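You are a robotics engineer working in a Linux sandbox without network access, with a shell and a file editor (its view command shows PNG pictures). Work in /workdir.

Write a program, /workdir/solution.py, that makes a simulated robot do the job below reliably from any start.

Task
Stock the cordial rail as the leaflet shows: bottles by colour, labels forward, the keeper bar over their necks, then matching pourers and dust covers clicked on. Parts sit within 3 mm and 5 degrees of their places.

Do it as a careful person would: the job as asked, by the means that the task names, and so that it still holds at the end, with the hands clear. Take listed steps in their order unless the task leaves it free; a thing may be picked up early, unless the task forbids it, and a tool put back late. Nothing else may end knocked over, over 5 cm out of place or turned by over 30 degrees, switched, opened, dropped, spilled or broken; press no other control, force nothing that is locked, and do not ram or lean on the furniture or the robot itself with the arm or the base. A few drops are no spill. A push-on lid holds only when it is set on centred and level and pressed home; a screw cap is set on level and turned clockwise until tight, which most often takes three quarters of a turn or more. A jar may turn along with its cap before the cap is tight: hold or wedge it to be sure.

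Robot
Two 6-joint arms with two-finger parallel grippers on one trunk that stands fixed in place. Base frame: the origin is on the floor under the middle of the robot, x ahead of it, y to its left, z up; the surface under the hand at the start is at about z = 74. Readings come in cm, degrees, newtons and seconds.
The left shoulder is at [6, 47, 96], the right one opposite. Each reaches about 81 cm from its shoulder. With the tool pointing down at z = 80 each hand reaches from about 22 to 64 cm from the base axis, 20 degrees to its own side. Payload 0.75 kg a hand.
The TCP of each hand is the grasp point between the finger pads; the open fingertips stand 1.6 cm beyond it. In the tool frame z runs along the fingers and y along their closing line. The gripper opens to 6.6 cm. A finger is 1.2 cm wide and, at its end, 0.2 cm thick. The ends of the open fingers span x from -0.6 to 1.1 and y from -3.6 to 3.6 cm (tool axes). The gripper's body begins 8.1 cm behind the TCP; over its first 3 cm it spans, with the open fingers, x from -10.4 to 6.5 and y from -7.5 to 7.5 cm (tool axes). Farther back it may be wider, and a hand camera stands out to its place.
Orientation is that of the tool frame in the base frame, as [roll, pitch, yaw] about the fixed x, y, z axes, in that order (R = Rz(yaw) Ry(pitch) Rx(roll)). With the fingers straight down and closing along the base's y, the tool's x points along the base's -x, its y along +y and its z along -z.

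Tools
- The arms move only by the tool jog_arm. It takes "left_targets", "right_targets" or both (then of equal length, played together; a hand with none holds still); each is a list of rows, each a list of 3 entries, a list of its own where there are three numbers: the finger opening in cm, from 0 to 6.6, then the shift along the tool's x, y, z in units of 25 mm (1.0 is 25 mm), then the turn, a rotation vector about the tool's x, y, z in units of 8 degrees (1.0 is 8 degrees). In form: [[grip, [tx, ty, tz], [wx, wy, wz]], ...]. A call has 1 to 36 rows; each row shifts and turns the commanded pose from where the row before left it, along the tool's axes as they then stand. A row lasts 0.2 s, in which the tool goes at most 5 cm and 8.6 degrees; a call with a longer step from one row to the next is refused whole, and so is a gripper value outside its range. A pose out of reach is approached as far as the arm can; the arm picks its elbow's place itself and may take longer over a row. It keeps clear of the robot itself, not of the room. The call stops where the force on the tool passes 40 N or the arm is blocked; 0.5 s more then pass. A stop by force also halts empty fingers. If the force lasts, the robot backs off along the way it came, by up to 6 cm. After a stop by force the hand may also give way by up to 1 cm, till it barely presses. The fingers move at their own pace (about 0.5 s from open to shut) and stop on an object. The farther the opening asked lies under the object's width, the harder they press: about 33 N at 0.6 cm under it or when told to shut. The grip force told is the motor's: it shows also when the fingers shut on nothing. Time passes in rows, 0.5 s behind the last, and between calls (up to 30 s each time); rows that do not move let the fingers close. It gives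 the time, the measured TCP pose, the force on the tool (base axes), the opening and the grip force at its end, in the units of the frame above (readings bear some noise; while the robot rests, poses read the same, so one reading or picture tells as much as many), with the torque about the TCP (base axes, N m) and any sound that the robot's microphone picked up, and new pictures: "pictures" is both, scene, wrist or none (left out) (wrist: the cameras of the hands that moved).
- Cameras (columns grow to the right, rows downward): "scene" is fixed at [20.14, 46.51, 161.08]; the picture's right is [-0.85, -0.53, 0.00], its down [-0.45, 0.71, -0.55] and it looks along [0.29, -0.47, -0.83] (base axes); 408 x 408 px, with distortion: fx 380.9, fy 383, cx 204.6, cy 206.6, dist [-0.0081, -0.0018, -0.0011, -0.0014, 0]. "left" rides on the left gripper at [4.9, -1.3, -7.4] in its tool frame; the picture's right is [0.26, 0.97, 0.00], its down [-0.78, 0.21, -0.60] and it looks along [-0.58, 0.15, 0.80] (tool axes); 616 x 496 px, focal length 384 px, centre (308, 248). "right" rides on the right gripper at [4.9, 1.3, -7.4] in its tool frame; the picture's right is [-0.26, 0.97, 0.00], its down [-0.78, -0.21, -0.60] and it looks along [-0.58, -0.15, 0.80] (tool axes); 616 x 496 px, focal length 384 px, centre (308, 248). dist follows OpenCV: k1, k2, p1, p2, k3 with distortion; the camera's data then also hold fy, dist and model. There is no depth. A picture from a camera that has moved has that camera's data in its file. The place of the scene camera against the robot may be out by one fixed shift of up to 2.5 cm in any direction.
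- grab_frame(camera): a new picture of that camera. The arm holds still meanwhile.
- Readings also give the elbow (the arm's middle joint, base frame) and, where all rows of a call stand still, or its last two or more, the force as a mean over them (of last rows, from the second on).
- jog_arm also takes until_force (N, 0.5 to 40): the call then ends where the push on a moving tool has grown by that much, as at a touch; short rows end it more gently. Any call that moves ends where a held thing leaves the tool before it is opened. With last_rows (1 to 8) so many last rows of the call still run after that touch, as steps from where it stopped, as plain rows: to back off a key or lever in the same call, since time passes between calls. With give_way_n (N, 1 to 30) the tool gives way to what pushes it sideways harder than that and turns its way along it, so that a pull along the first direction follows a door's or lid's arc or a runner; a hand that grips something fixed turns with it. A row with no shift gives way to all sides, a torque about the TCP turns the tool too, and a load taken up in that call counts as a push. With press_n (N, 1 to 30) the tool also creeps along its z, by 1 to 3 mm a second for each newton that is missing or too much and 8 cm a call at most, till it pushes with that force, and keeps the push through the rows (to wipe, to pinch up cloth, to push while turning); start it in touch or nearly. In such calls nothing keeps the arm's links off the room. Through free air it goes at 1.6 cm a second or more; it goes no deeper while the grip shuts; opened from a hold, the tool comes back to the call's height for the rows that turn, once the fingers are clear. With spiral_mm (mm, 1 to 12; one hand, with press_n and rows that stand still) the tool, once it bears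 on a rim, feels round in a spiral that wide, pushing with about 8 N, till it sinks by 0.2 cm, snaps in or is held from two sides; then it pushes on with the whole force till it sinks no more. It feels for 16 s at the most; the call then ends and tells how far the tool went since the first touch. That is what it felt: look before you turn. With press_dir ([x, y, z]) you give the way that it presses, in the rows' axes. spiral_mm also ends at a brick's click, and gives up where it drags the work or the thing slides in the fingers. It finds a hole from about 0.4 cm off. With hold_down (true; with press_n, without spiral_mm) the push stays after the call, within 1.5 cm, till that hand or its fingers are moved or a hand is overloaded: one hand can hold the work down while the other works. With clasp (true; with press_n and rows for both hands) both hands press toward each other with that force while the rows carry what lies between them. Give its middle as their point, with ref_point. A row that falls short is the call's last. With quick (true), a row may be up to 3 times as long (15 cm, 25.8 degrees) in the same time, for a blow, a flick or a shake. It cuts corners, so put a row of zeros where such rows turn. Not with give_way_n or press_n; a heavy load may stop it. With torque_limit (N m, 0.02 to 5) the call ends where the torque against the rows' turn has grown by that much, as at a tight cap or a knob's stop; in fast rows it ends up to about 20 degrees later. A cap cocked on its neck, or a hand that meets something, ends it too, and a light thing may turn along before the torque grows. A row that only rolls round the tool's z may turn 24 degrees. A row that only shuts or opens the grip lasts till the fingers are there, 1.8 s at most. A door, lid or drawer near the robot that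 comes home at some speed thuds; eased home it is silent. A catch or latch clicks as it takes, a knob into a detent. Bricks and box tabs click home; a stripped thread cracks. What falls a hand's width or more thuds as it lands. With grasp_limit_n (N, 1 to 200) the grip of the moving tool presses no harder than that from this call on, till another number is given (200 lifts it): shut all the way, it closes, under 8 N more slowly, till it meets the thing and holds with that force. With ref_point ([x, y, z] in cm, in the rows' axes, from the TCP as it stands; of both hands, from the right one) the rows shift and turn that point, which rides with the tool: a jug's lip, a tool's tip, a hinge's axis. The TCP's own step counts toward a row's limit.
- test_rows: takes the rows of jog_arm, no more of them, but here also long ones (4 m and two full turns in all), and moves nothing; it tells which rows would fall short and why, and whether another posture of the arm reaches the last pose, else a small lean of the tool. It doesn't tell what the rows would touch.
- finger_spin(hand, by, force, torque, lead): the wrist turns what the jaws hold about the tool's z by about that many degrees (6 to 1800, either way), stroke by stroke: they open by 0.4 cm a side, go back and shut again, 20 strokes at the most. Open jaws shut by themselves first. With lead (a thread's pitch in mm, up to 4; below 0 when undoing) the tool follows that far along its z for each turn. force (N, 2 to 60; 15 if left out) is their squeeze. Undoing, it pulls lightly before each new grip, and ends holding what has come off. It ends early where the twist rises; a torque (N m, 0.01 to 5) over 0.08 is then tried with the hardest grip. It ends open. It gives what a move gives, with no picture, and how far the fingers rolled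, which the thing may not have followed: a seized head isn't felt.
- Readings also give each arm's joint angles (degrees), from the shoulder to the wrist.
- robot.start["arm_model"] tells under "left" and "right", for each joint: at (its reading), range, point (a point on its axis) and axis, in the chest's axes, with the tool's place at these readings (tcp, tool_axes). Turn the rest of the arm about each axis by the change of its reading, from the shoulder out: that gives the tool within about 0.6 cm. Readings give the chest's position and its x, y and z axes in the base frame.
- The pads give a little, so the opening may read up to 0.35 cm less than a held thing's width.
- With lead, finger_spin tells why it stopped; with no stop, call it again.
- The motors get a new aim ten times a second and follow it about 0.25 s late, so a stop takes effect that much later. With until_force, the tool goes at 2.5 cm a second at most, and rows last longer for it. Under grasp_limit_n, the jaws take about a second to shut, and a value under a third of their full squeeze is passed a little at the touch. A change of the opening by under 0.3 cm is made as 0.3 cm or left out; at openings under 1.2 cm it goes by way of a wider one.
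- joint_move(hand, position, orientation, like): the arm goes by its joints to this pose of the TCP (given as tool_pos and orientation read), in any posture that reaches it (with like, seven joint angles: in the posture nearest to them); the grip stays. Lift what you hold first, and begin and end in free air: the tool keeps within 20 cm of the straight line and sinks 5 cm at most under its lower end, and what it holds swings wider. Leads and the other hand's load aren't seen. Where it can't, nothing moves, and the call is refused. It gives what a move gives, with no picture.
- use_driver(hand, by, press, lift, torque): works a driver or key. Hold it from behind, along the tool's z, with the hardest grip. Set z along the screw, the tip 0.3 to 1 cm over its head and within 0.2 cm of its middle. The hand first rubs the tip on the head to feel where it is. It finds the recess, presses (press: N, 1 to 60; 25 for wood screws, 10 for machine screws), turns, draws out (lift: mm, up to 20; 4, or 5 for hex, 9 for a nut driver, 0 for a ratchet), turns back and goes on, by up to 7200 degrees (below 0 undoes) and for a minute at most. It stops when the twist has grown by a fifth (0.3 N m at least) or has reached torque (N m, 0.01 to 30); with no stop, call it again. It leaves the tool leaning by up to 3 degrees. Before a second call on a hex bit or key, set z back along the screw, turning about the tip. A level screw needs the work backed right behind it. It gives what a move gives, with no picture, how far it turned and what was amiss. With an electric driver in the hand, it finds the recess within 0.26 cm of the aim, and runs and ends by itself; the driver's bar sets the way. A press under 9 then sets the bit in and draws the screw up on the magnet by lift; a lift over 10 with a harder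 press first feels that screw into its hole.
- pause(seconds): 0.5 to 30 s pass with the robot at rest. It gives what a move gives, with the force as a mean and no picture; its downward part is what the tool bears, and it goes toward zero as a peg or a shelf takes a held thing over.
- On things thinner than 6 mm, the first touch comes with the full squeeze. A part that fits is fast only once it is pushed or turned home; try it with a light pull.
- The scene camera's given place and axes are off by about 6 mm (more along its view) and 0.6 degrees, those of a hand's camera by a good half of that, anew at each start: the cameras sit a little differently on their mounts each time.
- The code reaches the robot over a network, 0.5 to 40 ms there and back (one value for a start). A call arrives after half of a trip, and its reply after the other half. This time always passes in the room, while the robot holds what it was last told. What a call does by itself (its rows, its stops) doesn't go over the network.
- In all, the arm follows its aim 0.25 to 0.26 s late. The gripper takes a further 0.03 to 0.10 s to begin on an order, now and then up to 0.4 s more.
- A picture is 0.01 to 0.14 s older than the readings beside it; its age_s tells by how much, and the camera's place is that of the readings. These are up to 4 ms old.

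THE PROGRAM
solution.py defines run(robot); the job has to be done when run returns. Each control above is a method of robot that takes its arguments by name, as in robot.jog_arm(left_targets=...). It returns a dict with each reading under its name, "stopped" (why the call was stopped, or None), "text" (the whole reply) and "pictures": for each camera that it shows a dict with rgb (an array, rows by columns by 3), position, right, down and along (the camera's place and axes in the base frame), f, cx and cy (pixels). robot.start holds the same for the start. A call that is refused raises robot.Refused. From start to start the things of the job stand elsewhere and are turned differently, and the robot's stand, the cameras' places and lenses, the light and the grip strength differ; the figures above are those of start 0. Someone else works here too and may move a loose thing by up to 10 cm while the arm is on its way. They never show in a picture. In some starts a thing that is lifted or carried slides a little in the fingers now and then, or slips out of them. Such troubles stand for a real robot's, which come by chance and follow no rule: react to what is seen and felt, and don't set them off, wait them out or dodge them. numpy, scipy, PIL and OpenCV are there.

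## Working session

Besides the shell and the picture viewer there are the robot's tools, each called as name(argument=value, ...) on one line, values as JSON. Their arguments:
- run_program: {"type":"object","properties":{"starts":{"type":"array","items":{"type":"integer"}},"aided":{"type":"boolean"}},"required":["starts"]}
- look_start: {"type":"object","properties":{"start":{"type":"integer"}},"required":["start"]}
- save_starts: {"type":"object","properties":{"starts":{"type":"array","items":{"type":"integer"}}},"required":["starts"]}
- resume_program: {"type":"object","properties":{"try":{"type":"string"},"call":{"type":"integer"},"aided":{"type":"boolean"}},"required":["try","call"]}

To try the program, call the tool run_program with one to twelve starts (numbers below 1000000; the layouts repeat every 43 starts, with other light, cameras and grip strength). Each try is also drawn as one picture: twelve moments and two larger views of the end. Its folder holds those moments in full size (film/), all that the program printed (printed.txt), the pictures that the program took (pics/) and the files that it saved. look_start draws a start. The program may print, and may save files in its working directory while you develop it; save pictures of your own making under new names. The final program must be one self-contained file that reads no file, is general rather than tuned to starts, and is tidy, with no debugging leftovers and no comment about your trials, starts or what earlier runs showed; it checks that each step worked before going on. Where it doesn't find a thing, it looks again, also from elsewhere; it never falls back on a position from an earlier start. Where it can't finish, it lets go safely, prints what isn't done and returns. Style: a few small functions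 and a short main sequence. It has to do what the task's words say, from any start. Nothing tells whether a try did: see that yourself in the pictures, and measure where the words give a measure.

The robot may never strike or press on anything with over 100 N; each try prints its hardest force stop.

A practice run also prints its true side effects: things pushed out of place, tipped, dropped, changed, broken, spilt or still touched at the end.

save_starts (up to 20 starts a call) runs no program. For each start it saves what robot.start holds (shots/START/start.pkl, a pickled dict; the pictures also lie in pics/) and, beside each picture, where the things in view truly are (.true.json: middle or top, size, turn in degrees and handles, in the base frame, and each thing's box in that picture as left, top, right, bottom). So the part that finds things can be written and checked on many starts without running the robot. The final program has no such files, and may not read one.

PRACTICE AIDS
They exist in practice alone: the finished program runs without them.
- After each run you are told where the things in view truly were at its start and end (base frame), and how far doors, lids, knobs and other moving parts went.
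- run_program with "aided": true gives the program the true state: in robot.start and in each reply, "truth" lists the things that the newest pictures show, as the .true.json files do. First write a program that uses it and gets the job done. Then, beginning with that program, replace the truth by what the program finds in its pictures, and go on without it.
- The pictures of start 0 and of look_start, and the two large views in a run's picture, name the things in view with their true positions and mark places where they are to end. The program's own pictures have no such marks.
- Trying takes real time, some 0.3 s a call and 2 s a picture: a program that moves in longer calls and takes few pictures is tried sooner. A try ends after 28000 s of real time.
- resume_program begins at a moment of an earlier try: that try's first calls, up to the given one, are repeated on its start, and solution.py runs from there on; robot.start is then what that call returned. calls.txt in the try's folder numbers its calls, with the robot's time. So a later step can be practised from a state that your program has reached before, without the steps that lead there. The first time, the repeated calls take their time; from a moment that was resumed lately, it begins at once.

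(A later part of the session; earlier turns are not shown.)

```bash
cd /workdir; cat sol/d_arm.py
```

```text
# --------------------------------------------------------------------- arms

GIVE = np.array([.55, .22, .2, 1.3, .6, 1.5])    # each joint's yield in degrees per N m
RUN_UP = np.array([.3, .45, .7, .5, .45, .55])    # how far each joint backs off to come to a pose anew
FOREARM, FOREARM_POINTS = post(5, -FORE, 3), rings([(4.5, z) for z in (3, -4, -11, -18, -25)], n=6)
ELBOW_POINTS = grid([-10, 4], [-4, 4], [-4, 4])
ERROR_SPREAD = np.r_[1.2, .6, .7, 3, 1.5, 3.5, [.2] * 3, [.4] * 3, [.25] * 3, [.35] * 3]


class Arm:
    """One arm. Poses are true ones: the readings corrected by self.errors, which are the
    joints' offsets, a twist of the arm's base and a twist of its camera."""

    def __init__(self, robot, name):
        self.robot, self.name, self.side = robot, name, 1 if name == 'right' else -1
        s = self.side
        along, right = np.array([-.577, -.153 * s, .802]), np.array([-.256 * s, .967, 0])
        self.drawn_mount = shift(4.857, 1.288 * s, -7.375)
        self.drawn_mount[:3, :3] = Rotation.from_matrix(np.c_[right, np.cross(along, right), along]).as_matrix()
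        self.set_errors(np.zeros(18))
        self.opening, self.load, self.hold, self.clicked = 6.6, None, None, False
        self.read(robot.start)
        self.rest(np.zeros(6))

    def set_errors(self, errors):
        self.errors = errors
        self.base = shift(*shoulder(self.side)) @ twist(errors[6:12]) @ shift(*-shoulder(self.side))
        self.mount = twist(errors[12:]) @ self.drawn_mount

    def pose_at(self, q):
        return self.base @ forward(self.side, q + self.errors[:6])

    def joints_for(self, M):
        return inverse(self.side, inv(self.base) @ M) - self.errors[:6]

    @property
    def pose(self):
        return self.pose_at(self.q)

    def read(self, reply):
        M = shift(*reply[self.name + '_tool_pos'])
        M[:3, :3] = Rotation.from_euler('xyz', reply[self.name + '_orientation'], degrees=True).as_matrix()
        self.q, self.width = inverse(self.side, M), reply[self.name + '_width']
        self.force = np.array(reply.get(self.name + '_mean force', reply[self.name + '_force']))
        self.clicked |= any(key.startswith('heard') and ('snap' in key or 'click' in key) for key in reply)
        self.reply = reply

    def yielding(self, q, point):
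        """How far the joints give for each newton that pushes up at a point that rides on the tool."""
        return GIVE * np.degrees(jacobian(lambda q: self.pose_at(q)[2:3] @ np.r_[point, 1], q)[1][0]) / 100

    def lag(self, q):
        """How far the joints' aims must lie beyond q for gravity, and how much farther for friction."""
        r = norm((links(self.side, q)[1][:3, 3] - shoulder(self.side))[:2])
        load = self.load.WEIGHT * self.yielding(q, self.load.local[:3, 3]) if self.load else 0
        return np.array([0, -.025 * r, -.48, 0, -.15, 0]) + load, np.array([.2, .012 * r, .35, .1, .12, .22])

    def send(self, aims, **options):
        """Runs the rows that lead through these joint aims."""
        rows = []
        for M in forward(self.side, np.array(aims)):
            v = untwist(inv(self.aim) @ M)
            n = int(max(norm(v[:3]) / 8.4, norm(v[3:]) / 4.8)) + 1
            for pose in [blend(self.aim, M, (i + 1) / n) for i in range(n)]:
                v, self.aim = untwist(inv(self.aim) @ pose), pose
                rows.append([float(self.opening), list(v[3:] / 2.5), list(v[:3] / 8)])
        for i in range(0, len(rows), 36):
            self.read(self.robot.jog_arm(**{self.name + '_targets': rows[i:i + 36]}, **options))
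            stop = self.reply['stopped'] or next((key for key in self.reply if 'out of reach' in key), None)
            if stop:
                self.rest(np.zeros(6))
                raise Failed(f'the {self.name} arm stopped: {stop}')

    def rest(self, play):
        """Takes the arm to be at its goal, with its joints leaning against their friction in the directions play."""
        sag, self.band = self.lag(self.q)
        self.goal, self.play, self.trim = self.pose, play, np.zeros(6)
        self.aim = forward(self.side, self.q + sag + play * self.band)

    def follow(self, path):
        """Goes through the joint angles of path, a row for each."""
        aims, play = [], self.play
        for a, b in zip([self.q] + list(path), path):
            play = np.where(abs(b - a) > .01, np.sign(b - a), play)
            sag, band = self.lag(b)
            aims.append(b + sag + play * band)
        self.send(aims + aims[-1:])
        self.rest(play)

    def reach(self, poses):
        q = self.joints_for(poses)
        if np.isnan(q).any():
            raise Failed(f'out of the {self.name} arm\'s reach')
        return q

    def aim_for(self, q):
        return q + self.lag(q)[0] + self.trim + self.play * self.band

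    def line_up(self, M, way, point=(0, 0, 0), tolerance=.06, tries=6):
        """Comes to the pose M along a way, anew till a point that rides on the tool lies on its line.

        This learns the joints' sag and friction, and leaves them leaning as they will when the tool goes on.
        """
        q, before = self.reach(np.array([M, shift(*-.8 * way) @ M]))
        self.goal, self.play = M, np.where(q > before, 1, -1)
        for attempt in range(tries):
            aim, run = self.aim_for(q), q - before + self.play * (RUN_UP + 2 * self.band)
            self.send([aim - run] * 2)
            back = aim - run - self.q
            self.send(aim - np.outer([.5, .2, 0], run))
            band = (self.band + np.clip((aim - self.q - back) * self.play / 2, .05, 1.1)) / 2
            self.trim, self.band = self.trim + self.play * (self.band - band), band
            error = ((M - self.pose) @ np.r_[point, 1])[:3]
            if norm(error - .7 * (error @ way) * way) < tolerance * (1 + attempt / 4):
                return
            self.trim += (q - self.q) * (1 if attempt < 2 else .6)

    def trace(self, poses):
        """Goes on from its goal through the poses, a row for each."""
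        path, aims = self.reach(np.array([self.goal, *poses])), []
        for a, b in zip(path, path[1:]):
            self.play = np.where(abs(b - a) > .03 * abs(b - a).max(), np.sign(b - a), self.play)
            aims.append(self.aim_for(b))
        self.goal = poses[-1]
        self.send(aims)

    def slide(self, M, step=.7, steer=0.):
        """Goes straight on to a pose, by about step in each row; steer of its miss is made up for from then on."""
        v = untwist(inv(self.goal) @ M)
        n = int(max(norm(v[3:]), norm(v[:3]) / 3) / step) + 1
        self.trace([blend(self.goal, M, (i + 1) / n) for i in range(n)])
        self.trim += steer * np.clip(self.joints_for(M) - self.q, -.5, .5)

    def wiggle(self, point, radius, swing):
        """Circles a point that rides on the tool round its goal, and swings the tool about the vertical through it."""
        a, size = np.arange(1, 19) * np.pi / 3, np.interp(np.arange(18), [0, 4, 12, 17], [.4, 1, 1, 0])
        middle = shift(*apply(self.goal, point[None])[0])
        self.trace(shift(radius * size * np.cos(a), radius * size * np.sin(a)) @ middle @
                   turn(2, swing * size * np.sin(a * 2 / 3)) @ inv(middle) @ self.goal)

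    def relax(self):
        """Stops pushing."""
        self.goal, self.play = self.pose, np.zeros(6)
        self.send([self.aim_for(self.q)])

    @property
    def lead(self):
        """How far its goal lies under the tool."""
        return self.pose[2, 3] - self.goal[2, 3]

    def sink(self, depth, step=.25):
        """Goes on straight down by depth, or till it bears on something; tells whether it went all the way."""
        free = self.force[2]
        for goal in shift(z=-np.linspace(0, depth, int(depth / step) + 2)[1:]) @ self.goal:
            self.slide(goal)
            if self.force[2] - free > 4.5 or self.lead > .9:
                return False
        return True

    def headroom(self, M, most):
        """How far, up to most, the tool can go straight up from a pose with ease."""
        q = self.joints_for(shift(z=np.arange(0, most + 1.5)) @ M)
        easy = ((q[1:] > LOW + 5) & (q[1:] < HIGH - 3) & (abs(np.diff(q, axis=0)) < 8)).all(1)
        return min(easy.cumprod().sum(), most)

    def push(self, force, point):
        """Pushes straight down, on the line through its goal, with a point that rides on the tool."""
        q = self.reach(shift(z=self.lead) @ self.goal)
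        self.trim += .8 * np.clip(q - self.q, -.6, .6)
        self.send([self.aim_for(q) - force * self.yielding(q, point)] * 2)

    def grip(self, opening):
        self.opening = opening
        self.send([inverse(self.side, self.aim)] * 3)

    def open_wide(self, solids):
        if self.opening < 6.6 and self.room(self.q[None], solids, 6.6)[0] > 1:
            self.grip(6.6)

    def solids(self):
        wrist = self.base @ links(self.side, self.q + self.errors[:6])[1]
        return [solid.at(self.pose) for solid in hand_solids(self.width)] + [FOREARM.at(wrist)]

    def reaches(self, q):
        return ((q > LOW) & (q < HIGH)).all(-1)

    def room(self, q, solids, opening=None, load=None, least=2.5):
        """The clearance of the arm, if under least, at each set of joint angles, with points of a load in the tool's frame."""
        if opening is None:
            opening, load = max(self.opening, self.width), self.load and apply(self.load.local, self.load.points)
        elbow, wrist, tool = (self.base @ M for M in links(self.side, q + self.errors[:6]))
        for M, points in ((elbow, ELBOW_POINTS), (wrist, FOREARM_POINTS), (tool, load)):
            least = least if points is None else clearance(M, points, solids, least)
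        return hand_room(tool, opening, solids, least)

    def paced(self, corners, pace=1.):
        """Joint angles, one for each row, along straight pieces in joint space, with a soft start and end."""
        fine = np.vstack([corners[:1]] + [np.linspace(a, b, 2 + 60 // len(corners))[1:] for a, b in zip(corners, corners[1:])])
        M = forward(self.side, fine)
        steps = untwist(inv(M[:-1]) @ M[1:])
        cost = np.max([norm(steps[:, :3], axis=1) / 7.5, norm(steps[:, 3:], axis=1) / 4,
                       abs(np.diff(fine, axis=0)).max(1) / 10], 0) / pace
        along = np.r_[0, np.cumsum(cost)]
        n = int(along[-1] + 2.5)
        speed = np.minimum(np.minimum(np.arange(n) + .7, n - np.arange(n) - .3), 2)
        marks = along[-1] * np.cumsum(speed) / speed.sum()
        return np.array([np.interp(marks, along, column) for column in fine.T]).T

    def ways(self, start, end, level, n=700):
        """Random ways between two sets of joint angles, the short ones first; level ones only turn the tool about the vertical."""
        hats = np.array([np.interp(np.arange(31), [0, 5, 15, 25, 30], row) for row in np.eye(5)]).T
        t, size = (hats @ [0, .03, .5, .97, 1])[:, None], np.linspace(0, 1, n)[:, None, None]
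        stray, rise = hats[:, 1:4] @ rng.normal(size=(n, 3, 6)) * size, hats[:, 1:4] @ rng.random((n, 3, 1)) * size ** .5
        if level:
            A, B = self.pose_at(start), self.pose_at(end)
            swing = untwist(B @ inv(A))[2]
            swing = swing - 360 * np.sign(swing) * rng.integers(2, size=(n, 1))
            x, y, z = np.moveaxis(A[:3, 3] + t * (B - A)[:3, 3] + stray[..., :3] * [8, 8, 2] + 20 * rise * UP, -1, 0)
            exact = self.joints_for(shift(x, y, z) @ turn(2, swing * t.T + 25 * stray[..., 3]) @ shift(*-A[:3, 3]) @ A)
            q = exact + t * (end - exact[:, -1:])
            q = q[(abs(q - exact).max((1, 2)) < 20) & (abs(np.diff(q, axis=1)).max((1, 2)) < 30)]
        else:
            q = start + t * (end - start) + stray * [20, 15, 20, 40, 30, 40] - rise * [0, 35, 0, 0, 0, 0]
        slack = np.maximum(np.maximum(LOW - [start, end], [start, end] - HIGH).max(0), 0) + 1
        q = q[((q > LOW - slack) & (q < HIGH + slack)).all((1, 2))]
        return q[np.argsort(norm(np.diff(q, axis=1) * [2, 2, 2, 1, 1, 1], axis=2).sum(1))]

    def free_way(self, start, end, solids, level=False, margin=1.5, **held):
        """The rows of a short way that keeps clear of the solids, by less than margin only near its ends; or None."""
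        ends, tips = self.room(np.array([start, end]), solids, **held) - .2, self.pose_at(np.array([start, end]))[:, :3, 3]

        def clear(q):
            apart = norm(self.pose_at(q)[:, None, :3, 3] - tips, axis=2)
            return self.room(q, solids, **held) >= np.minimum(margin, (ends + .1 * margin * apart).min(1))
        ways = self.ways(start, end, level)
        for batch in np.split(ways, [1, 10, 50, 150, 350]):
            for corners in batch[clear(batch.reshape(-1, 6)).reshape(-1, 31).all(1)][:8] if len(batch) else []:
                path = self.paced(corners)
                if clear(np.vstack([path, (path[1:] + path[:-1]) / 2])).all():
                    return path

    def travel(self, q, solids):
        for margin in (2, 1.5, 1.2, .8) if np.isfinite(q).all() else []:
            path = self.free_way(self.q, q, solids, bool(self.load and self.load.level), margin)
            if path is not None:
                return self.follow(path)
        raise Failed(f'the {self.name} arm has no free way')


# -------------------------------------------------------------- calibration

class Survey:
    """Learns the arms' errors from sightings of landmarks that stand level."""

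    def __init__(self, arms):
        self.arms, self.sightings, self.places = arms, [], []

    def note(self, view, fit, place):
        """place numbers the landmark's pose in self.places."""
        spread = inv(fit.information + np.eye(6) * 1e-2) + np.diag([.05] * 3 + [.02] * 3) ** 2
        self.sightings.append((view.arm, view.q, inv(fit.pose) @ view.camera, np.linalg.cholesky(inv(spread)).T, place))

    def shifted(self, x):
        return [M @ shift(v[0], v[1]) @ turn(2, v[2]) for M, v in zip(self.places, x[36:].reshape(-1, 3))]

    def misses(self, x):
        """The weighted miss of each sighting if the errors and the shifts of the places are x."""
        out, places = np.zeros((len(self.sightings), 6)), np.array(self.shifted(x))
        for arm, errors in zip(self.arms, x[:36].reshape(2, 18)):
            arm.set_errors(errors)
            mine = [i for i, s in enumerate(self.sightings) if s[0] is arm]
            if mine:
                _, q, seen, weight, place = map(np.array, zip(*[self.sightings[i] for i in mine]))
                out[mine] = (weight @ untwist(seen @ inv(arm.pose_at(q) @ arm.mount) @ places[place])[..., None])[..., 0]
        return out

    def solve(self):
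        """Updates the arms' errors and the places; gives the squared miss of each sighting."""
        x = np.r_[self.arms[0].errors, self.arms[1].errors, np.zeros(3 * len(self.places))]
        prior = np.r_[ERROR_SPREAD, ERROR_SPREAD, np.full(3 * len(self.places), 100.)] ** -2
        for i in range(4):
            r, J = jacobian(lambda x: self.misses(x).ravel(), x)
            w = np.repeat(1 / (1 + (r.reshape(-1, 6) ** 2).sum(1) / 25), 6) if i else np.ones(len(r))
            x = x - np.linalg.solve(J.T @ (J * w[:, None]) + np.diag(prior), J.T @ (w * r) + prior * x)
        misses = self.misses(x)
        self.places = self.shifted(x)
        return (misses ** 2).sum(1)


def look_poses(arm, target, distances, slant, n=6000):
    """Random joint angles at which the hand's camera has a point in the open part of its picture."""
    heading, tilt, roll = rng.uniform(-180, 180, n), slant * np.sqrt(rng.random(n)), rng.uniform(-180, 180, n)
    cameras = shift(*target) @ turn(2, heading) @ turn(1, 180 - tilt) @ turn(2, roll) @ shift(z=-rng.uniform(*distances, n))
    q = arm.joints_for(cameras @ turn(0, -14) @ inv(arm.mount))
    return q[arm.reaches(q)]


def varied(candidates, start, n):
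    """n of the joint angles that differ most from each other, in an order that is short to go from start."""
    scale, chosen = np.array([10, 10, 15, 50, 25, 80]), list(candidates[:1])
    while 0 < len(chosen) < n:
        chosen.append(candidates[norm((candidates[:, None] - chosen) / scale, axis=2).min(1).argmax()])
    order = [start]
    while chosen:
        order.append(chosen.pop(int(np.argmin([abs(q - order[-1]).max() for q in chosen]))))
    return order[1:]
```

```bash
cd /workdir; cat sol/e_bench.py
```

```text
# ------------------------------------------------------------------ finding

LIMITS = [box([10, 130], [-130, 100], [60, TABLE]),    # table
          box([76, 130], [-130, 100], [60, 105]),      # leaflets
          box([10, 130], [-130, -42], [60, 82]),       # other work on the right
          box([-60, 130], [62.5, 100], [0, 200]),      # wall on the left
          box([-30, 15], [-70, 70], [0, 86])]          # the robot's stand
UNEXPLORED = box([10, 130], [-70, 70], [60, 91])
RAIL_REGION = grid(range(32, 70, 4), range(-14, 32, 4), [77])
BOARD_REGION = grid(range(28, 70, 4), range(-32, 0, 4), [75])
BOTTLE_REGION = grid(range(34, 60, 4), range(24, 58, 4), [83])
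TILE, TILES = grid(range(-9, 10, 3), range(-9, 10, 3), [0]), grid([32, 48, 64], range(-32, 54, 17), [76])


class Bench:
    """The arms, the things, and the ways to find these."""

    def __init__(self, robot):
        self.robot = robot
        self.arms = self.left, self.right = Arm(robot, 'left'), Arm(robot, 'right')
        self.rail, self.board = Rail(), Board()
        self.bar, self.bottles = Bar(self.rail), [Bottle(colour, self.rail) for colour in SOCKETS]
        self.pourers = [Pourer(bottle) for bottle in self.bottles]
        self.covers = [Cover(pourer) for pourer in self.pourers]
        self.things = [self.rail, self.board, self.bar] + self.bottles + self.pourers + self.covers
        self.survey, self.landmarks = Survey(self.arms), {}

    def other(self, arm):
        return self.arms[arm is self.left]

    def solids(self, *but):
        return [solid for thing in self.things if thing not in but for solid in thing.solids()]

    def obstacles(self, arm):
        unexplored = [UNEXPLORED] * any(thing.TALL and thing.pose is None for thing in self.things)
        return LIMITS + self.solids(arm.load) + self.other(arm).solids() + unexplored

    def go(self, arm, q):
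        arm.travel(q, self.obstacles(arm))

    def park(self, arm):
        home = tool_pose([36, -42 * arm.side, 108], 0, 10)
        if not arm.load and norm((home - arm.pose)[:3, 3]) > 4:
            self.go(arm, arm.joints_for(home))

    def looker(self, point):
        """The free arm that is nearest to a point, with its fingers out of its camera's way and the other arm out of its own."""
        arm = min(self.arms, key=lambda arm: (bool(arm.load), norm(point - shoulder(arm.side))))
        self.park(self.other(arm))
        arm.open_wide(self.obstacles(arm))
        return arm

    def look(self, arm, q=None):
        if q is not None:
            self.go(arm, q)
        return View(arm, self.robot.grab_frame(camera=arm.name)['pictures'][arm.name]['rgb'], self.other(arm).solids())

    def viewpoints(self, arm, points, distances, slant=45, side=None, blockers=()):
        """Free joint angles from which the hand's camera sees the points, those that see most of them first.

        With side, a level direction, the camera stands well to that side of them.
        """
        q = look_poses(arm, points.mean(0), distances, slant)
        if side is not None:
            rays = (arm.pose_at(q) @ arm.mount)[:, :3, 3] - points.mean(0)
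            q = q[rays @ side > .4 * norm(rays, axis=1)]
        q = q[:500]
        q = q[arm.room(q, self.obstacles(arm), least=4.) > 3]
        fingers, others = hand_solids(arm.width)[:2], self.other(arm).solids() + list(blockers)
        share = np.array([visible(tool @ arm.mount, points, [f.at(tool) for f in fingers] + others).mean()
                          for tool in arm.pose_at(q)])
        order = np.argsort(-share, kind='stable')
        return q[order[share[order] > .7 * share.max(initial=0)]]

    def stations(self, arm, thing):
        """Places from which the hand's camera sees a thing, and the seat of a held one, from different sides."""
        points, blockers = apply(thing.pose, thing.outline), self.solids(thing, thing.base)
        if thing.carrier:
            points = np.vstack([points, apply(thing.base.pose @ thing.seat, rings([(5, 2.3), (8, 2.3)]))])
        for distances in np.array([[14, 26], [22, 36], [32, 50]]) + thing.size / 3:
            q = self.viewpoints(arm, points, distances, thing.SLANT if thing.carrier else 50, blockers=blockers)
            if len(q) > 5:
                rays = (arm.pose_at(q) @ arm.mount)[:, :3, 3] - points.mean(0)
                rays *= (np.linspace(1, .8, len(q)) / norm(rays, axis=1) ** 1.7)[:, None]
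                ways = abs(q - arm.q).max(1)[:, None] + 2 * abs(q[:, None] - q).max(2)
                worth = abs(np.cross(rays[:, None], rays)[..., 2]) / (600 + ways)
                pair = list(q[list(np.unravel_index(worth.argmax(), worth.shape))])
                return pair + self.mark_station(arm, thing, pair)
        raise Failed(f'the {arm.name} camera has no free sight')

    def shows_mark(self, arm, q, thing):
        """Whether the hand's camera sees from there how a thing is turned."""
        tool = arm.pose_at(q)
        solids = self.solids(thing.base) + self.other(arm).solids() + [f.at(tool) for f in hand_solids(arm.width)[:2]]
        eye = (inv(thing.pose) @ tool @ arm.mount)[:3, 3]
        return any(visible(tool @ arm.mount, apply(thing.pose, points), solids).mean() > .6 and
                   (eye - points[0]) @ (points[0] * [1, 1, 0]) > norm(eye - points[0]) for points in thing.marks())

    def mark_station(self, arm, thing, stations):
        """One more station, if there is one, unless those show already how the thing is turned."""
        if not thing.marks() or any(self.shows_mark(arm, q, thing) for q in stations):
            return []
        front = -thing.pose[:3, 1]
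        sides = [front + k * thing.pose[:3, 0] for k in (0, -2, 2)]
        q = np.vstack([self.viewpoints(arm, apply(thing.pose, thing.outline), (18, 34), 70, side / norm(side))[:40] for side in sides])
        q = [q for q in q if self.shows_mark(arm, q, thing)]
        return sorted(q, key=lambda q: abs(q - arm.q).max())[:1]

    def fit_rail(self, views, pose, spread, reach):
        """Fits the rail to the views, together with all that sits in it; None if they do not show it."""
        stock = [(inv(self.rail.pose) @ thing.pose, thing) for thing in self.things if thing.rides_on(self.rail)]

        def edges(eye):
            return np.vstack([self.rail.edges(eye), self.rail.fittings(eye)] +
                             [moved(M, thing.edges(apply(inv(M), eye[None])[0])) for M, thing in stock])
        blockers = [solid.at(pose @ inv(self.rail.pose)) for _, thing in stock for solid in thing.solids()]
        fit = Fit(views, edges, pose, spread, reach, blockers + self.solids(self.rail, *[thing for _, thing in stock]))
        return fit if fit.count > 40 and fit.share > .45 else None

    def watch(self, arm, stations):
        """Views from the stations, each set right by the rail in it."""
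        views = [self.look(arm, q) for q in stations]
        fits = [self.fit_rail([view], self.rail.pose, [.5, .5, 1, .4, .4, .3], 16) for view in views]
        if sum(map(bool, fits)) < 2:
            raise Failed('the rail is not where it was')
        for view, fit in zip(views, fits):
            view.fix = self.rail.pose @ inv(fit.pose) if fit else view.fix
        return [view for view, fit in zip(views, fits) if fit]

    def check_rail(self):
        """Looks from above whether the rail is still there, and finds it if not; tells whether it was there."""
        rail, old = self.rail, self.rail.pose
        arm = self.looker(old[:3, 3])
        for n in (1, 3, 4, 5):
            views = self.tour(arm, apply(old, rail.outline * [1, n, 1]), (30 + n, 40 + 2 * n), n, 30 + 5 * n, high=True)
            fits = [self.fit_rail(views, M, rail.spread, 22) for M in [old] + (rail.guesses(views, self.board) if n > 1 else [])] if views else []
            fit = max(filter(None, fits), key=lambda fit: fit.count * fit.share, default=None)
            there = fit and abs(apply(fit.pose - old, rail.outline)).max() < .5
            if there or fit and n > 1:
                rail.put(old if there else levelled(fit.pose))
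                return there
        raise Failed('the rail was not found')

    def best_fit(self, thing, views, guesses, spread, reach, frame=None, loose=False):
        """The best of the fits that start from the guesses, the first one if in doubt; None if none shows the thing.

        A loose thing has to show its colour, too, and to lie clear of the others.
        """
        blockers = self.solids(thing)
        fits = [Fit(views, thing.edges, M, spread, reach, blockers, frame) for M in guesses]
        for fit in sorted(filter(thing.is_seen, fits), key=lambda fit: -fit.count * fit.share * (1 + .1 * (fit is fits[0]))):
            if not loose or not thing.base or thing.has_colour(fit.pose, views, blockers) and \
                    clearance(fit.pose[None], thing.points, self.solids(thing, thing.base, self.board), 1.)[0] > -.45:
                return fit

    def refit(self, thing, views, spread, reach=11, frame=None, others=()):
        """Corrects a thing's pose by the views, with other guesses to start from; tells whether they show it."""
        fit = self.best_fit(thing, views, [thing.pose, *others], spread, reach, frame)
        if fit:
            thing.put(fit.pose, thing.carrier)
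        return fit is not None

    def settle(self, thing, views, guesses):
        """Finds a loose thing near one of the guesses; tells whether it did."""
        fit = self.best_fit(thing, views, guesses, thing.spread, thing.reach, loose=True)
        if fit:
            thing.put(fit.pose)
            self.refit(thing, views, thing.spread, 7, others=thing.lookalikes(fit.pose)[1:])
        return fit is not None

    def spot(self, thing, views):
        """Finds a loose thing where it was, or anywhere in the views; tells whether it did."""
        return (thing.pose is not None and self.settle(thing, views, thing.lookalikes(thing.pose)) or
                self.settle(thing, views, thing.guesses(views, self.board)))

    def scan(self, views):
        """Brings up to date what is known of the loose things that are not found yet or should show in the views."""
        for thing in self.things[1:]:
            if not thing.carrier and (thing.pose is None or sum(
                    view.sees(apply(thing.pose, thing.outline), self.solids(thing, self.board)).mean() > .6 for view in views) > 1):
                self.spot(thing, views)

    def inspect(self, thing):
        """Looks closely at a loose thing, and forgets its pose if it is not there."""
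        arm = self.looker(thing.pose[:3, 3])
        views = [self.look(arm, q) for q in self.stations(arm, thing)]
        old, found = thing.pose, self.spot(thing, views)
        self.scan(views)
        if not found:
            self.park(arm)
            thing.put(None)
        return found and norm((thing.pose - old)[:3, 3]) < 2

    def locate(self, thing):
        """Makes sure where a loose thing is, searching the table for it if need be."""
        tiles = sorted(TILES, key=lambda tile: norm(tile - thing.last))
        for tile in tiles[:4] + tiles * 2:
            if any(thing.pose is not None and self.inspect(thing) for _ in range(2)):
                return
            self.scan(self.tour(self.looker(tile), tile + TILE, (26, 36), 3, high=True))
        raise Failed(f'the {thing.name} was not found')

    def sight(self, view, mark):
        """Adds what a view shows of a landmark to the survey; gives the miss, or None if it does not show."""
        survey = self.survey
        known = [] if mark.pose is None else [mark.pose]
        settled = sum(s[0] is view.arm for s in survey.sightings) >= 5
        fit = settled and self.best_fit(mark, [view], known, [1, 1, 1, .5, .5, .5], 11)
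        fit = fit or self.best_fit(mark, [view], known + mark.guesses([view], self.board), [3, 3, 3, 1.5, 1.5, 1.5], 22)
        if not fit:
            return None
        if mark in self.landmarks:
            survey.note(view, fit, self.landmarks[mark])
            if survey.solve()[-1] > 80 and settled:
                del self.landmarks[mark], survey.sightings[-1]
        if mark not in self.landmarks:
            self.landmarks[mark] = len(survey.places)
            survey.places.append(levelled(fit.pose))
            survey.note(view, fit, self.landmarks[mark])
        miss = survey.solve()[-1]
        for thing, place in self.landmarks.items():
            thing.put(survey.places[place])
        return miss

    def calibrate(self, arm, mark, region):
        """Looks at a landmark from many sides, till the sightings agree on the arm's errors; gives the views."""
        for _ in range(6):
            self.sight(self.look(arm, self.viewpoints(arm, region, (34, 46), 25)[0]), mark)
            if mark.pose is None:
                continue
            views = []
            for q in varied(self.viewpoints(arm, apply(mark.pose, mark.outline), (24, 38), 50), arm.q, 9):
                views.append(self.look(arm, q))
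                self.sight(views[-1], mark)
            misses = self.survey.solve()[[s[0] is arm for s in self.survey.sightings]]
            if (misses < 40).sum() >= 7 and np.median(misses) < 15:
                return views
            self.survey.sightings = [s for s in self.survey.sightings if s[0] is not arm]
            arm.set_errors(np.zeros(18))
            mark.put(None)
            del self.landmarks[mark]
        raise Failed(f'the {mark.name} was not found')

    def find_front(self, arm):
        """Turns the rail's pose round if its tags are on the other side."""
        rail, votes = self.rail, 0
        for sense in (1, -1) * 3:
            points = apply(rail.pose, grid(np.linspace(-11, 11, 8), [3.5 * sense], [1.7]))
            for q in self.viewpoints(arm, points, (22, 36), 60, sense * rail.pose[:3, 1])[:1]:
                votes += rail.front_votes(self.look(arm, q))
            if abs(votes) >= 3:
                rail.put(rail.pose @ turn(2, 180 * (votes < 0)))
                return
        raise Failed('the front of the rail was not found')

    def tour(self, arm, points, distances, n, slant=45, high=False):
        """Views of the points from n different places; high ones are clear of all that may stand on the table."""
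        q = self.viewpoints(arm, points, distances, slant)
        return [self.look(arm, q) for q in varied(q[arm.room(q, [UNEXPLORED] * high) > 0], arm.q, n)]

    def explore(self):
        """Learns the arms' errors and where the things are."""
        left, right = self.arms
        self.park(right)
        self.calibrate(left, self.rail, RAIL_REGION)
        self.park(left)
        views = self.calibrate(right, self.board, BOARD_REGION)
        for view in self.tour(right, apply(self.rail.pose, self.rail.outline), (24, 40), 2, 60):
            self.sight(view, self.rail)
        for thing in [self.bar] + self.pourers + self.covers:
            self.spot(thing, views)
        self.park(right)
        self.find_front(left)
        views = self.tour(left, BOTTLE_REGION, (28, 38), 3)
        for bottle in self.bottles:
            self.spot(bottle, views)
        for bottle in self.bottles:
            if bottle.pose is None:
                self.locate(bottle)
```

```bash
cd /workdir; cat sol/f_plan.py sol/g_act.py
```

```text
# ----------------------------------------------------------------- planning

BACK, LIFT, HOVER = 5., 3.5, 1.5    # the tool's stand-off from a grasp; a part's height over where it lay and where it goes in
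MEETING = np.array([[32, -12, 99], [50, 12, 110]])
Route = namedtuple('Route', 'cost arm grasp take meeting')    # take and meeting are None where one hand does it all
DETOUR = 30    # the cost of a route that only sets a thing down elsewhere


def strain(arm, q):
    """A cost that grows toward the joints' limits and is infinite beyond them."""
    margin = np.minimum(q - LOW, HIGH - q)
    return np.where(arm.reaches(q), np.exp(-np.nan_to_num(margin).clip(0) / [5, 3, 9, 5, 8, 5]).sum(-1) * 3, np.inf)


def lever(arm, q):
    """The turn of the forearm's soft joint for each newton that pushes the tool up."""
    _, wrist, tool = links(arm.side, np.nan_to_num(q))
    return abs((np.cross(tool[:, :3, 3] - wrist[:, :3, 3], UP) * wrist[:, :3, 2]).sum(1)) / 100 * GIVE[3]


def tightness(room):
    return np.where(room > -.1, 2.5 * np.exp(-np.maximum(room, -.1) / .25), np.inf)


def cheapest(grasps, n):
    return grasps[np.argsort(grasps.cost)[:min(n, np.isfinite(grasps.cost).sum())]]


class Planner:
    """Finds how to bring a thing to its seat: in one hand, or from one hand to the other."""

    def __init__(self, bench, thing):
        self.bench, self.thing = bench, thing
        self.solids = LIMITS + bench.solids(thing)
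        self.grasps = thing.grasps(20000)
        for back in (0, .7, 1.5, 2.5):
            g = self.grasps
            self.grasps = g[hand_room(g.pose @ shift(z=-back), g.width + .1, thing.shape, 0) > -.03]
        self.fits = {arm: self.places(arm, self.grasps) for arm in bench.arms}

    def visit(self, arm, grasps, frame, rise, field):
        """Adds the cost of coming to the thing along the fingers, and of moving it straight up by rise."""
        def stops(g):
            tools = (frame if field == 'opening' else shift(z=-.2 * self.thing.CLICKS) @ frame @ g.seat) @ g.pose
            return arm.joints_for(np.array([tools, tools @ shift(z=-BACK / 3), tools @ shift(z=-BACK),
                                            shift(z=rise / 3) @ tools, shift(z=rise) @ tools, shift(z=rise + 9) @ tools]))
        g, q = grasps.copy(), stops(grasps)
        g.cost += strain(arm, q[:5]).max(0) + .4 * np.minimum(strain(arm, q[5]), 3)
        g.cost[~(abs(q[:5] - q[0]).max((0, 2)) < 35)] = np.inf
        if field == 'release':
            g.cost += g.fitting + lever(arm, q[0]) * (6 if self.thing.CLICKS else 2)
        g = cheapest(g, len(g))
        g = g[(len(g) * np.linspace(0, 1, min(len(g), 1500), endpoint=False) ** (1 + (len(g) > 1500))).astype(int)]
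        q, price, shut = stops(g), np.full(len(g), np.inf), 1.
        for i in (0, 2, 3, 4):
            shut = arm.room(q[i], self.solids, g.width, least=shut)
        for gap, narrow in ((.8, 0), (.5, .3), (.25, 1.2)):
            wide, room = np.maximum(g.width + 2 * gap, 1.3), np.where(price > narrow + tightness(shut), shut, -np.inf)
            for i in (0, 1, 2):
                room = hand_room(arm.pose_at(q[i]), wide, self.solids, room)
            here = narrow + tightness(room)
            g[field], price = np.where(here < price, wide, g[field]), np.minimum(here, price)
        g.cost += price
        return cheapest(g, len(g))

    def picks(self, arm, grasps, pose):
        return self.visit(arm, grasps, pose, LIFT, 'opening')

    def places(self, arm, grasps):
        grasps = grasps.copy()
        grasps.seat = self.thing.seat @ self.thing.twins(len(grasps))
        return self.visit(arm, grasps, self.thing.base.pose, self.thing.DEPTH + HOVER, 'release')

    def fitting(self, arm, n):
        """n grasps with which an arm can seat the thing, mostly cheap ones, from all of its like sides."""
        fits = self.fits[arm]
        g = fits[(len(fits) * rng.random(n * (len(fits) > 0)) ** 2).astype(int)]
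        twins = self.thing.twins(len(g))
        g.pose, g.seat = twins @ g.pose, g.seat @ inv(twins)
        return g

    def carries(self, arm, g, start, end):
        """Whether the arm has a free way between two poses of the thing."""
        return arm.free_way(*arm.joints_for(np.array([start, end]) @ g.pose), self.solids, self.thing.level, 1.3,
                            opening=g.width, load=apply(inv(g.pose), self.thing.points)) is not None

    def above(self, g):
        return shift(z=self.thing.DEPTH + HOVER) @ self.thing.base.pose @ g.seat

    def direct(self, arm, grasps, start):
        """The best route in one hand with one of the grasps, or None."""
        for g in grasps[np.unique((len(grasps) * np.linspace(0, .9, 14) ** 3).astype(int))] if len(grasps) else []:
            if self.carries(arm, g, start, self.above(g)):
                return Route(g.cost, arm, g, None, None)

    def pairs(self, gives, taker):
        """Pairs of grasps that hold the thing at once with room between the hands, the best first."""
        pairs = []
        for give in gives[(len(gives) * np.linspace(0, .9, 24) ** 2).astype(int)] if len(gives) else []:
            g, room = self.fitting(taker, 500), 1.
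            give.release, g.opening = max(give.width + 1.2, 1.3), g.width + 1.2
            hand = [solid.at(give.pose @ shift(z=-back)) for width, back in ((give.width, 0), (give.release, 0), (give.release, 3))
                    for solid in hand_solids(width)]
            for width, back in ((g.width, 0), (g.opening, 0), (g.opening, 1.5), (g.opening, 4)):
                room = hand_room(g.pose @ shift(z=-back), width, hand, room)
            g.cost += give.cost + 2 * tightness(room - .15)
            pairs += [(give, take) for take in cheapest(g, 2)]
        return sorted(pairs, key=lambda pair: pair[1].cost)

    def meeting(self, giver, give, taker, take, start):
        """A pose of the thing at which both arms can hold it, or None."""
        n = 3000
        poses = shift(*rng.uniform(*MEETING, (n, 3)).T) @ turn(2, rng.uniform(0, 360, n))
        if not self.thing.level:
            poses = poses @ turn(1, np.degrees(np.arccos(rng.uniform(-1, 1, n)))) @ turn(2, rng.uniform(0, 360, n))
        holds = [(arm, g, arm.joints_for(poses @ g.pose), arm.joints_for(poses @ g.pose @ shift(z=-BACK - 2)))
                 for arm, g in ((giver, give), (taker, take))]
        cost = sum(strain(arm, q) + strain(arm, back) + np.where(abs(q - back).max(1) < 35, 0, np.inf) for arm, _, q, back in holds)
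        cost += np.nan_to_num(abs(holds[0][2] - giver.joints_for(start @ give.pose)).max(1) +
                              abs(holds[1][2] - taker.joints_for(self.above(take) @ take.pose)).max(1)) / 300
        for i in np.argsort(cost)[:min(8, np.isfinite(cost).sum())]:
            wrists = [links(arm.side, q[i])[1][:3, 3] for arm, _, q, _ in holds]
            if (wrists[0][1] - wrists[1][1]) * giver.side < -14 \
                    and all(arm.room(np.array([q[i], back[i]]), self.solids, 3.).min() > 2 for arm, _, q, back in holds) \
                    and self.carries(giver, give, start, poses[i]) and self.carries(taker, take, poses[i], self.above(take)):
                return poses[i]

    def passed(self, giver, gives, start):
        """The best route by way of the other hand, or None."""
        taker = self.bench.other(giver)
        for give, take in self.pairs(gives, taker)[:20]:
            meeting = self.meeting(giver, give, taker, take, start)
            if meeting is not None:
                return Route(take.cost + 2, giver, give, take, meeting)

    def route(self):
        """The cheapest route from where the thing rests or is held."""
        thing, arms = self.thing, self.bench.arms
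        if thing.carrier in arms:
            arm, start = thing.carrier, thing.pose
            held = grasp_table(inv(thing.local)[None], np.array([arm.hold.width]), np.zeros(1), np.array([arm.hold.fitting]))
            routes, gives = [self.direct(arm, self.places(arm, held.repeat(500)), start)], {arm: lambda: held}
        else:
            start = shift(z=LIFT) @ thing.pose
            routes = [self.direct(arm, self.picks(arm, self.fitting(arm, 9000), thing.pose), start) for arm in arms]
            gives = {arm: lambda arm=arm: self.picks(arm, self.grasps, thing.pose) for arm in arms}
        for arm in gives:
            if not any(route and route.cost < 4 for route in routes):
                grasps = gives[arm]()
                routes += [Route(DETOUR + g.cost, arm, g, None, None) for g in grasps[:1]]
                routes += [] if thing.TALL else [self.passed(arm, grasps, start)]
        if not any(routes):
            raise Failed(f'no hand can take the {thing.name}')
        return min(filter(None, routes), key=lambda route: route.cost)

# ----------------------------------------------------------------- handling

def grips(arm):
    """Whether the fingers stand as far apart as what they should hold."""
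    return max(arm.hold.width - .5, .2) < arm.width < arm.hold.width + .35


def refit_load(bench, arm, views, spread, frame=None):
    """Corrects the pose of a held thing, which may have slid in the fingers; tells whether the views show it."""
    thing, pads = arm.load, arm.pose @ shift(.3, 0, .9)
    slid = [shift(z=-drop) @ pads @ turn(1, k * 100 / thing.size) @ inv(pads) @ thing.pose
            for drop in (0, .7) for k in (0, -1, 1, -2, 2)]
    return bench.refit(thing, views, spread, 16, frame, slid[1:] + list(thing.lookalikes(thing.pose)[1:]) * (len(views) > 1))


def check_hold(bench, arm):
    if not grips(arm):
        raise Failed(f'the {arm.load.name} is no longer held')
    if not arm.load.TALL:
        refit_load(bench, arm, [bench.look(arm)], [1.5, 5, 1.5, .3, .15, .3], arm.pose)


def rise(arm, height):
    start = arm.goal = arm.pose
    for z in [z for z in (.3, .7, 1.2, 2, LIFT) if z < height] + [height]:
        arm.slide(shift(z=z) @ start, .7 if z <= LIFT else 1.5, steer=.7)


def withdraw(arm, opening):
    """Lets go, and backs off along the fingers."""
    arm.load = None
    arm.relax()
    arm.grip(opening)
    for back in (.7, 1.5, BACK - 2.2):
        arm.slide(arm.goal @ shift(z=-back), steer=.7)


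def grasp(bench, arm, thing, g):
    """Comes to a thing under the hand's camera, and shuts the fingers on it."""
    arm.grip(g.opening)
    bench.go(arm, arm.joints_for(thing.pose @ g.pose @ shift(z=-BACK)))
    spread = [.3, .3, 1.5, .5, .5, .2] if thing.level and not thing.carrier else [3, 3, 4, .4, .4, .2]
    for back, tries in ((3, 2), (2.4, 5)):
        if not bench.refit(thing, [bench.look(arm)], spread, 16, shift(*thing.pose[:3, 3])):
            raise Failed(f'the {thing.name} is not where it was')
        tool = thing.pose @ g.pose
        arm.line_up(tool @ shift(z=-back), tool[:3, 2], tolerance=.08, tries=tries)
    arm.slide(tool)
    arm.hold = g
    if norm((tool - arm.pose)[:3, 3]) < .5:
        arm.grip(0)
    if not grips(arm):
        withdraw(arm, g.opening)
        raise Failed(f'the fingers missed the {thing.name}')
    thing.put(arm.pose @ shift(*(inv(arm.pose) @ tool)[:3, 3] * [1, 0, 1]) @ inv(g.pose), arm)
    arm.load = thing


def pick(bench, arm, thing, g):
    bench.park(bench.other(arm))
    grasp(bench, arm, thing, g)
    rise(arm, max(LIFT, arm.headroom(arm.pose, 14.5 * thing.TALL)))
    check_hold(bench, arm)


def hand_over(bench, route):
    giver, taker, thing = route.arm, bench.other(route.arm), route.arm.load
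    bench.park(taker)
    bench.go(giver, giver.joints_for(route.meeting @ inv(thing.local)))
    check_hold(bench, giver)
    grasp(bench, taker, thing, route.take)
    withdraw(giver, route.grasp.release)
    bench.park(giver)
    check_hold(bench, taker)


def put_down(bench, arm):
    """Sets the held thing on a free place of the table."""
    thing, n = arm.load, 6000
    poses = shift(*rng.uniform([28, -30], [56, 21], (n, 2)).T) @ turn(2, rng.uniform(0, 360, n))
    if not thing.level:
        poses = poses @ turn(1, rng.normal(90, 30, n)) @ turn(2, rng.uniform(0, 360, n))
    heights = apply(poses, thing.points)[..., 2]
    tools = shift(z=TABLE - heights.min(1)) @ poses @ inv(thing.local)
    low, high, back = (arm.joints_for(M) for M in (tools, shift(z=2) @ tools, tools @ shift(z=-BACK)))
    cost = strain(arm, np.array([low, high, back])).max(0) + np.ptp(heights, axis=1)
    cost += tightness(arm.room(low, LIMITS, arm.hold.width + 1.2)) + 6 - arm.room(high, bench.solids(thing), least=6.)
    bench.park(bench.other(arm))
    for i in np.argsort(cost)[:min(20, np.isfinite(cost).sum())]:
        path = arm.free_way(arm.q, high[i], bench.obstacles(arm), thing.level, 1.2)
        if path is not None:
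            arm.follow(path)
            arm.line_up(shift(z=1) @ tools[i], -UP, tries=2)
            arm.sink(1.3)
            thing.put(thing.pose)
            return withdraw(arm, max(arm.hold.width + 1.2, 1.3))
    raise Failed(f'there is no place to set the {thing.name} down')


def above(arm, g, height):
    """The tool's pose with its load at a height over where it goes in."""
    thing = arm.load
    return shift(z=thing.DEPTH + height) @ thing.base.pose @ g.seat @ inv(thing.local)


def carry(bench, arm, g):
    """Brings the held thing over its seat; a tall one comes down from above the rail's posts."""
    bench.park(bench.other(arm))
    extra = arm.headroom(above(arm, g, HOVER), 11 * arm.load.TALL)
    bench.go(arm, arm.joints_for(above(arm, g, HOVER + extra)))
    if not any(thing.rides_on(bench.rail) for thing in bench.things) and not bench.check_rail():
        raise Failed('the rail has been moved')
    if extra:
        arm.line_up(above(arm, g, HOVER + extra - 1), -UP, tries=1)
        if not arm.sink(extra - 1, 1.):
            raise Failed(f'something is in the way of the {arm.load.name}')


def aim(bench, arm, g):
    """Lines the held thing up just over its seat, under the other hand's camera; gives that camera's stations."""
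    thing, watcher = arm.load, bench.looker(arm.pose[:3, 3])
    arm.line_up(above(arm, g, 1), -UP, thing.local[:3, 3], tries=1)
    stations = bench.stations(watcher, thing)
    for _ in range(3):
        views, stations = bench.watch(watcher, stations), stations[::-1]
        before = arm.goal @ thing.local
        if not refit_load(bench, arm, views, [3, 3, 8, .5, .5, .4] if thing.TALL else [3, 3, 1, .4, .4, .4]):
            raise Failed(f'the {thing.name} is not seen in the hand')
        if norm((above(arm, g, .4) - arm.goal)[:3, 3]) > 2 or norm(untwist(inv(arm.goal) @ above(arm, g, .4))[:3]) > 14:
            raise Failed(f'the {thing.name} has slid in the fingers')
        change = untwist(inv(before) @ arm.goal @ thing.local)
        arm.line_up(above(arm, g, .4), -UP, thing.local[:3, 3])
        if norm(change[:3]) < 3.5 and norm(change[3:5]) < .4:
            break
    return stations


def insert(arm):
    """Lowers the held thing into its seat, feeling round where it bears on a rim."""
    thing = arm.load
    arm.sink(thing.DEPTH + (.2 if thing.CLICKS else 1.2))
    lead = np.clip(arm.lead, .35, .7)
    for radius in (.15, .2, .3, .4):
        if thing.miss[5] > thing.HOME:
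            radius = radius if thing.miss[5] > .6 else .15
            arm.wiggle(thing.local[:3, 3], radius, 60 * radius / 15 * isinstance(thing, Bar))
            while arm.lead < lead - .12 and thing.miss[5] > -.5:
                arm.slide(shift(z=arm.lead - lead) @ arm.goal)
    if thing.miss[5] > max(thing.HOME + .3, .8):
        raise Failed(f'the {thing.name} did not go in')


def press(arm):
    """Pushes harder and harder till the held thing clicks."""
    for force in range(6, 33, 3):
        if not arm.clicked:
            arm.push(force, arm.load.local[:3, 3])
    if not arm.clicked:
        raise Failed(f'the {arm.load.name} did not click')


def check_seat(bench, thing, stations):
    """Looks whether a thing that was let go sits right; if not, it counts as loose again."""
    watcher = bench.looker(shoulder(stations[0].side))
    seen = bench.refit(thing, bench.watch(watcher, stations[1]), thing.SEATED, 11)
    if seen and (abs(thing.miss) < thing.TOLERANCE).all():
        return thing.put(thing.pose if thing.TALL else thing.base.pose @ thing.seat, thing.base)
    thing.put(thing.pose)
    raise Failed(f'the {thing.name} does not sit right')
```

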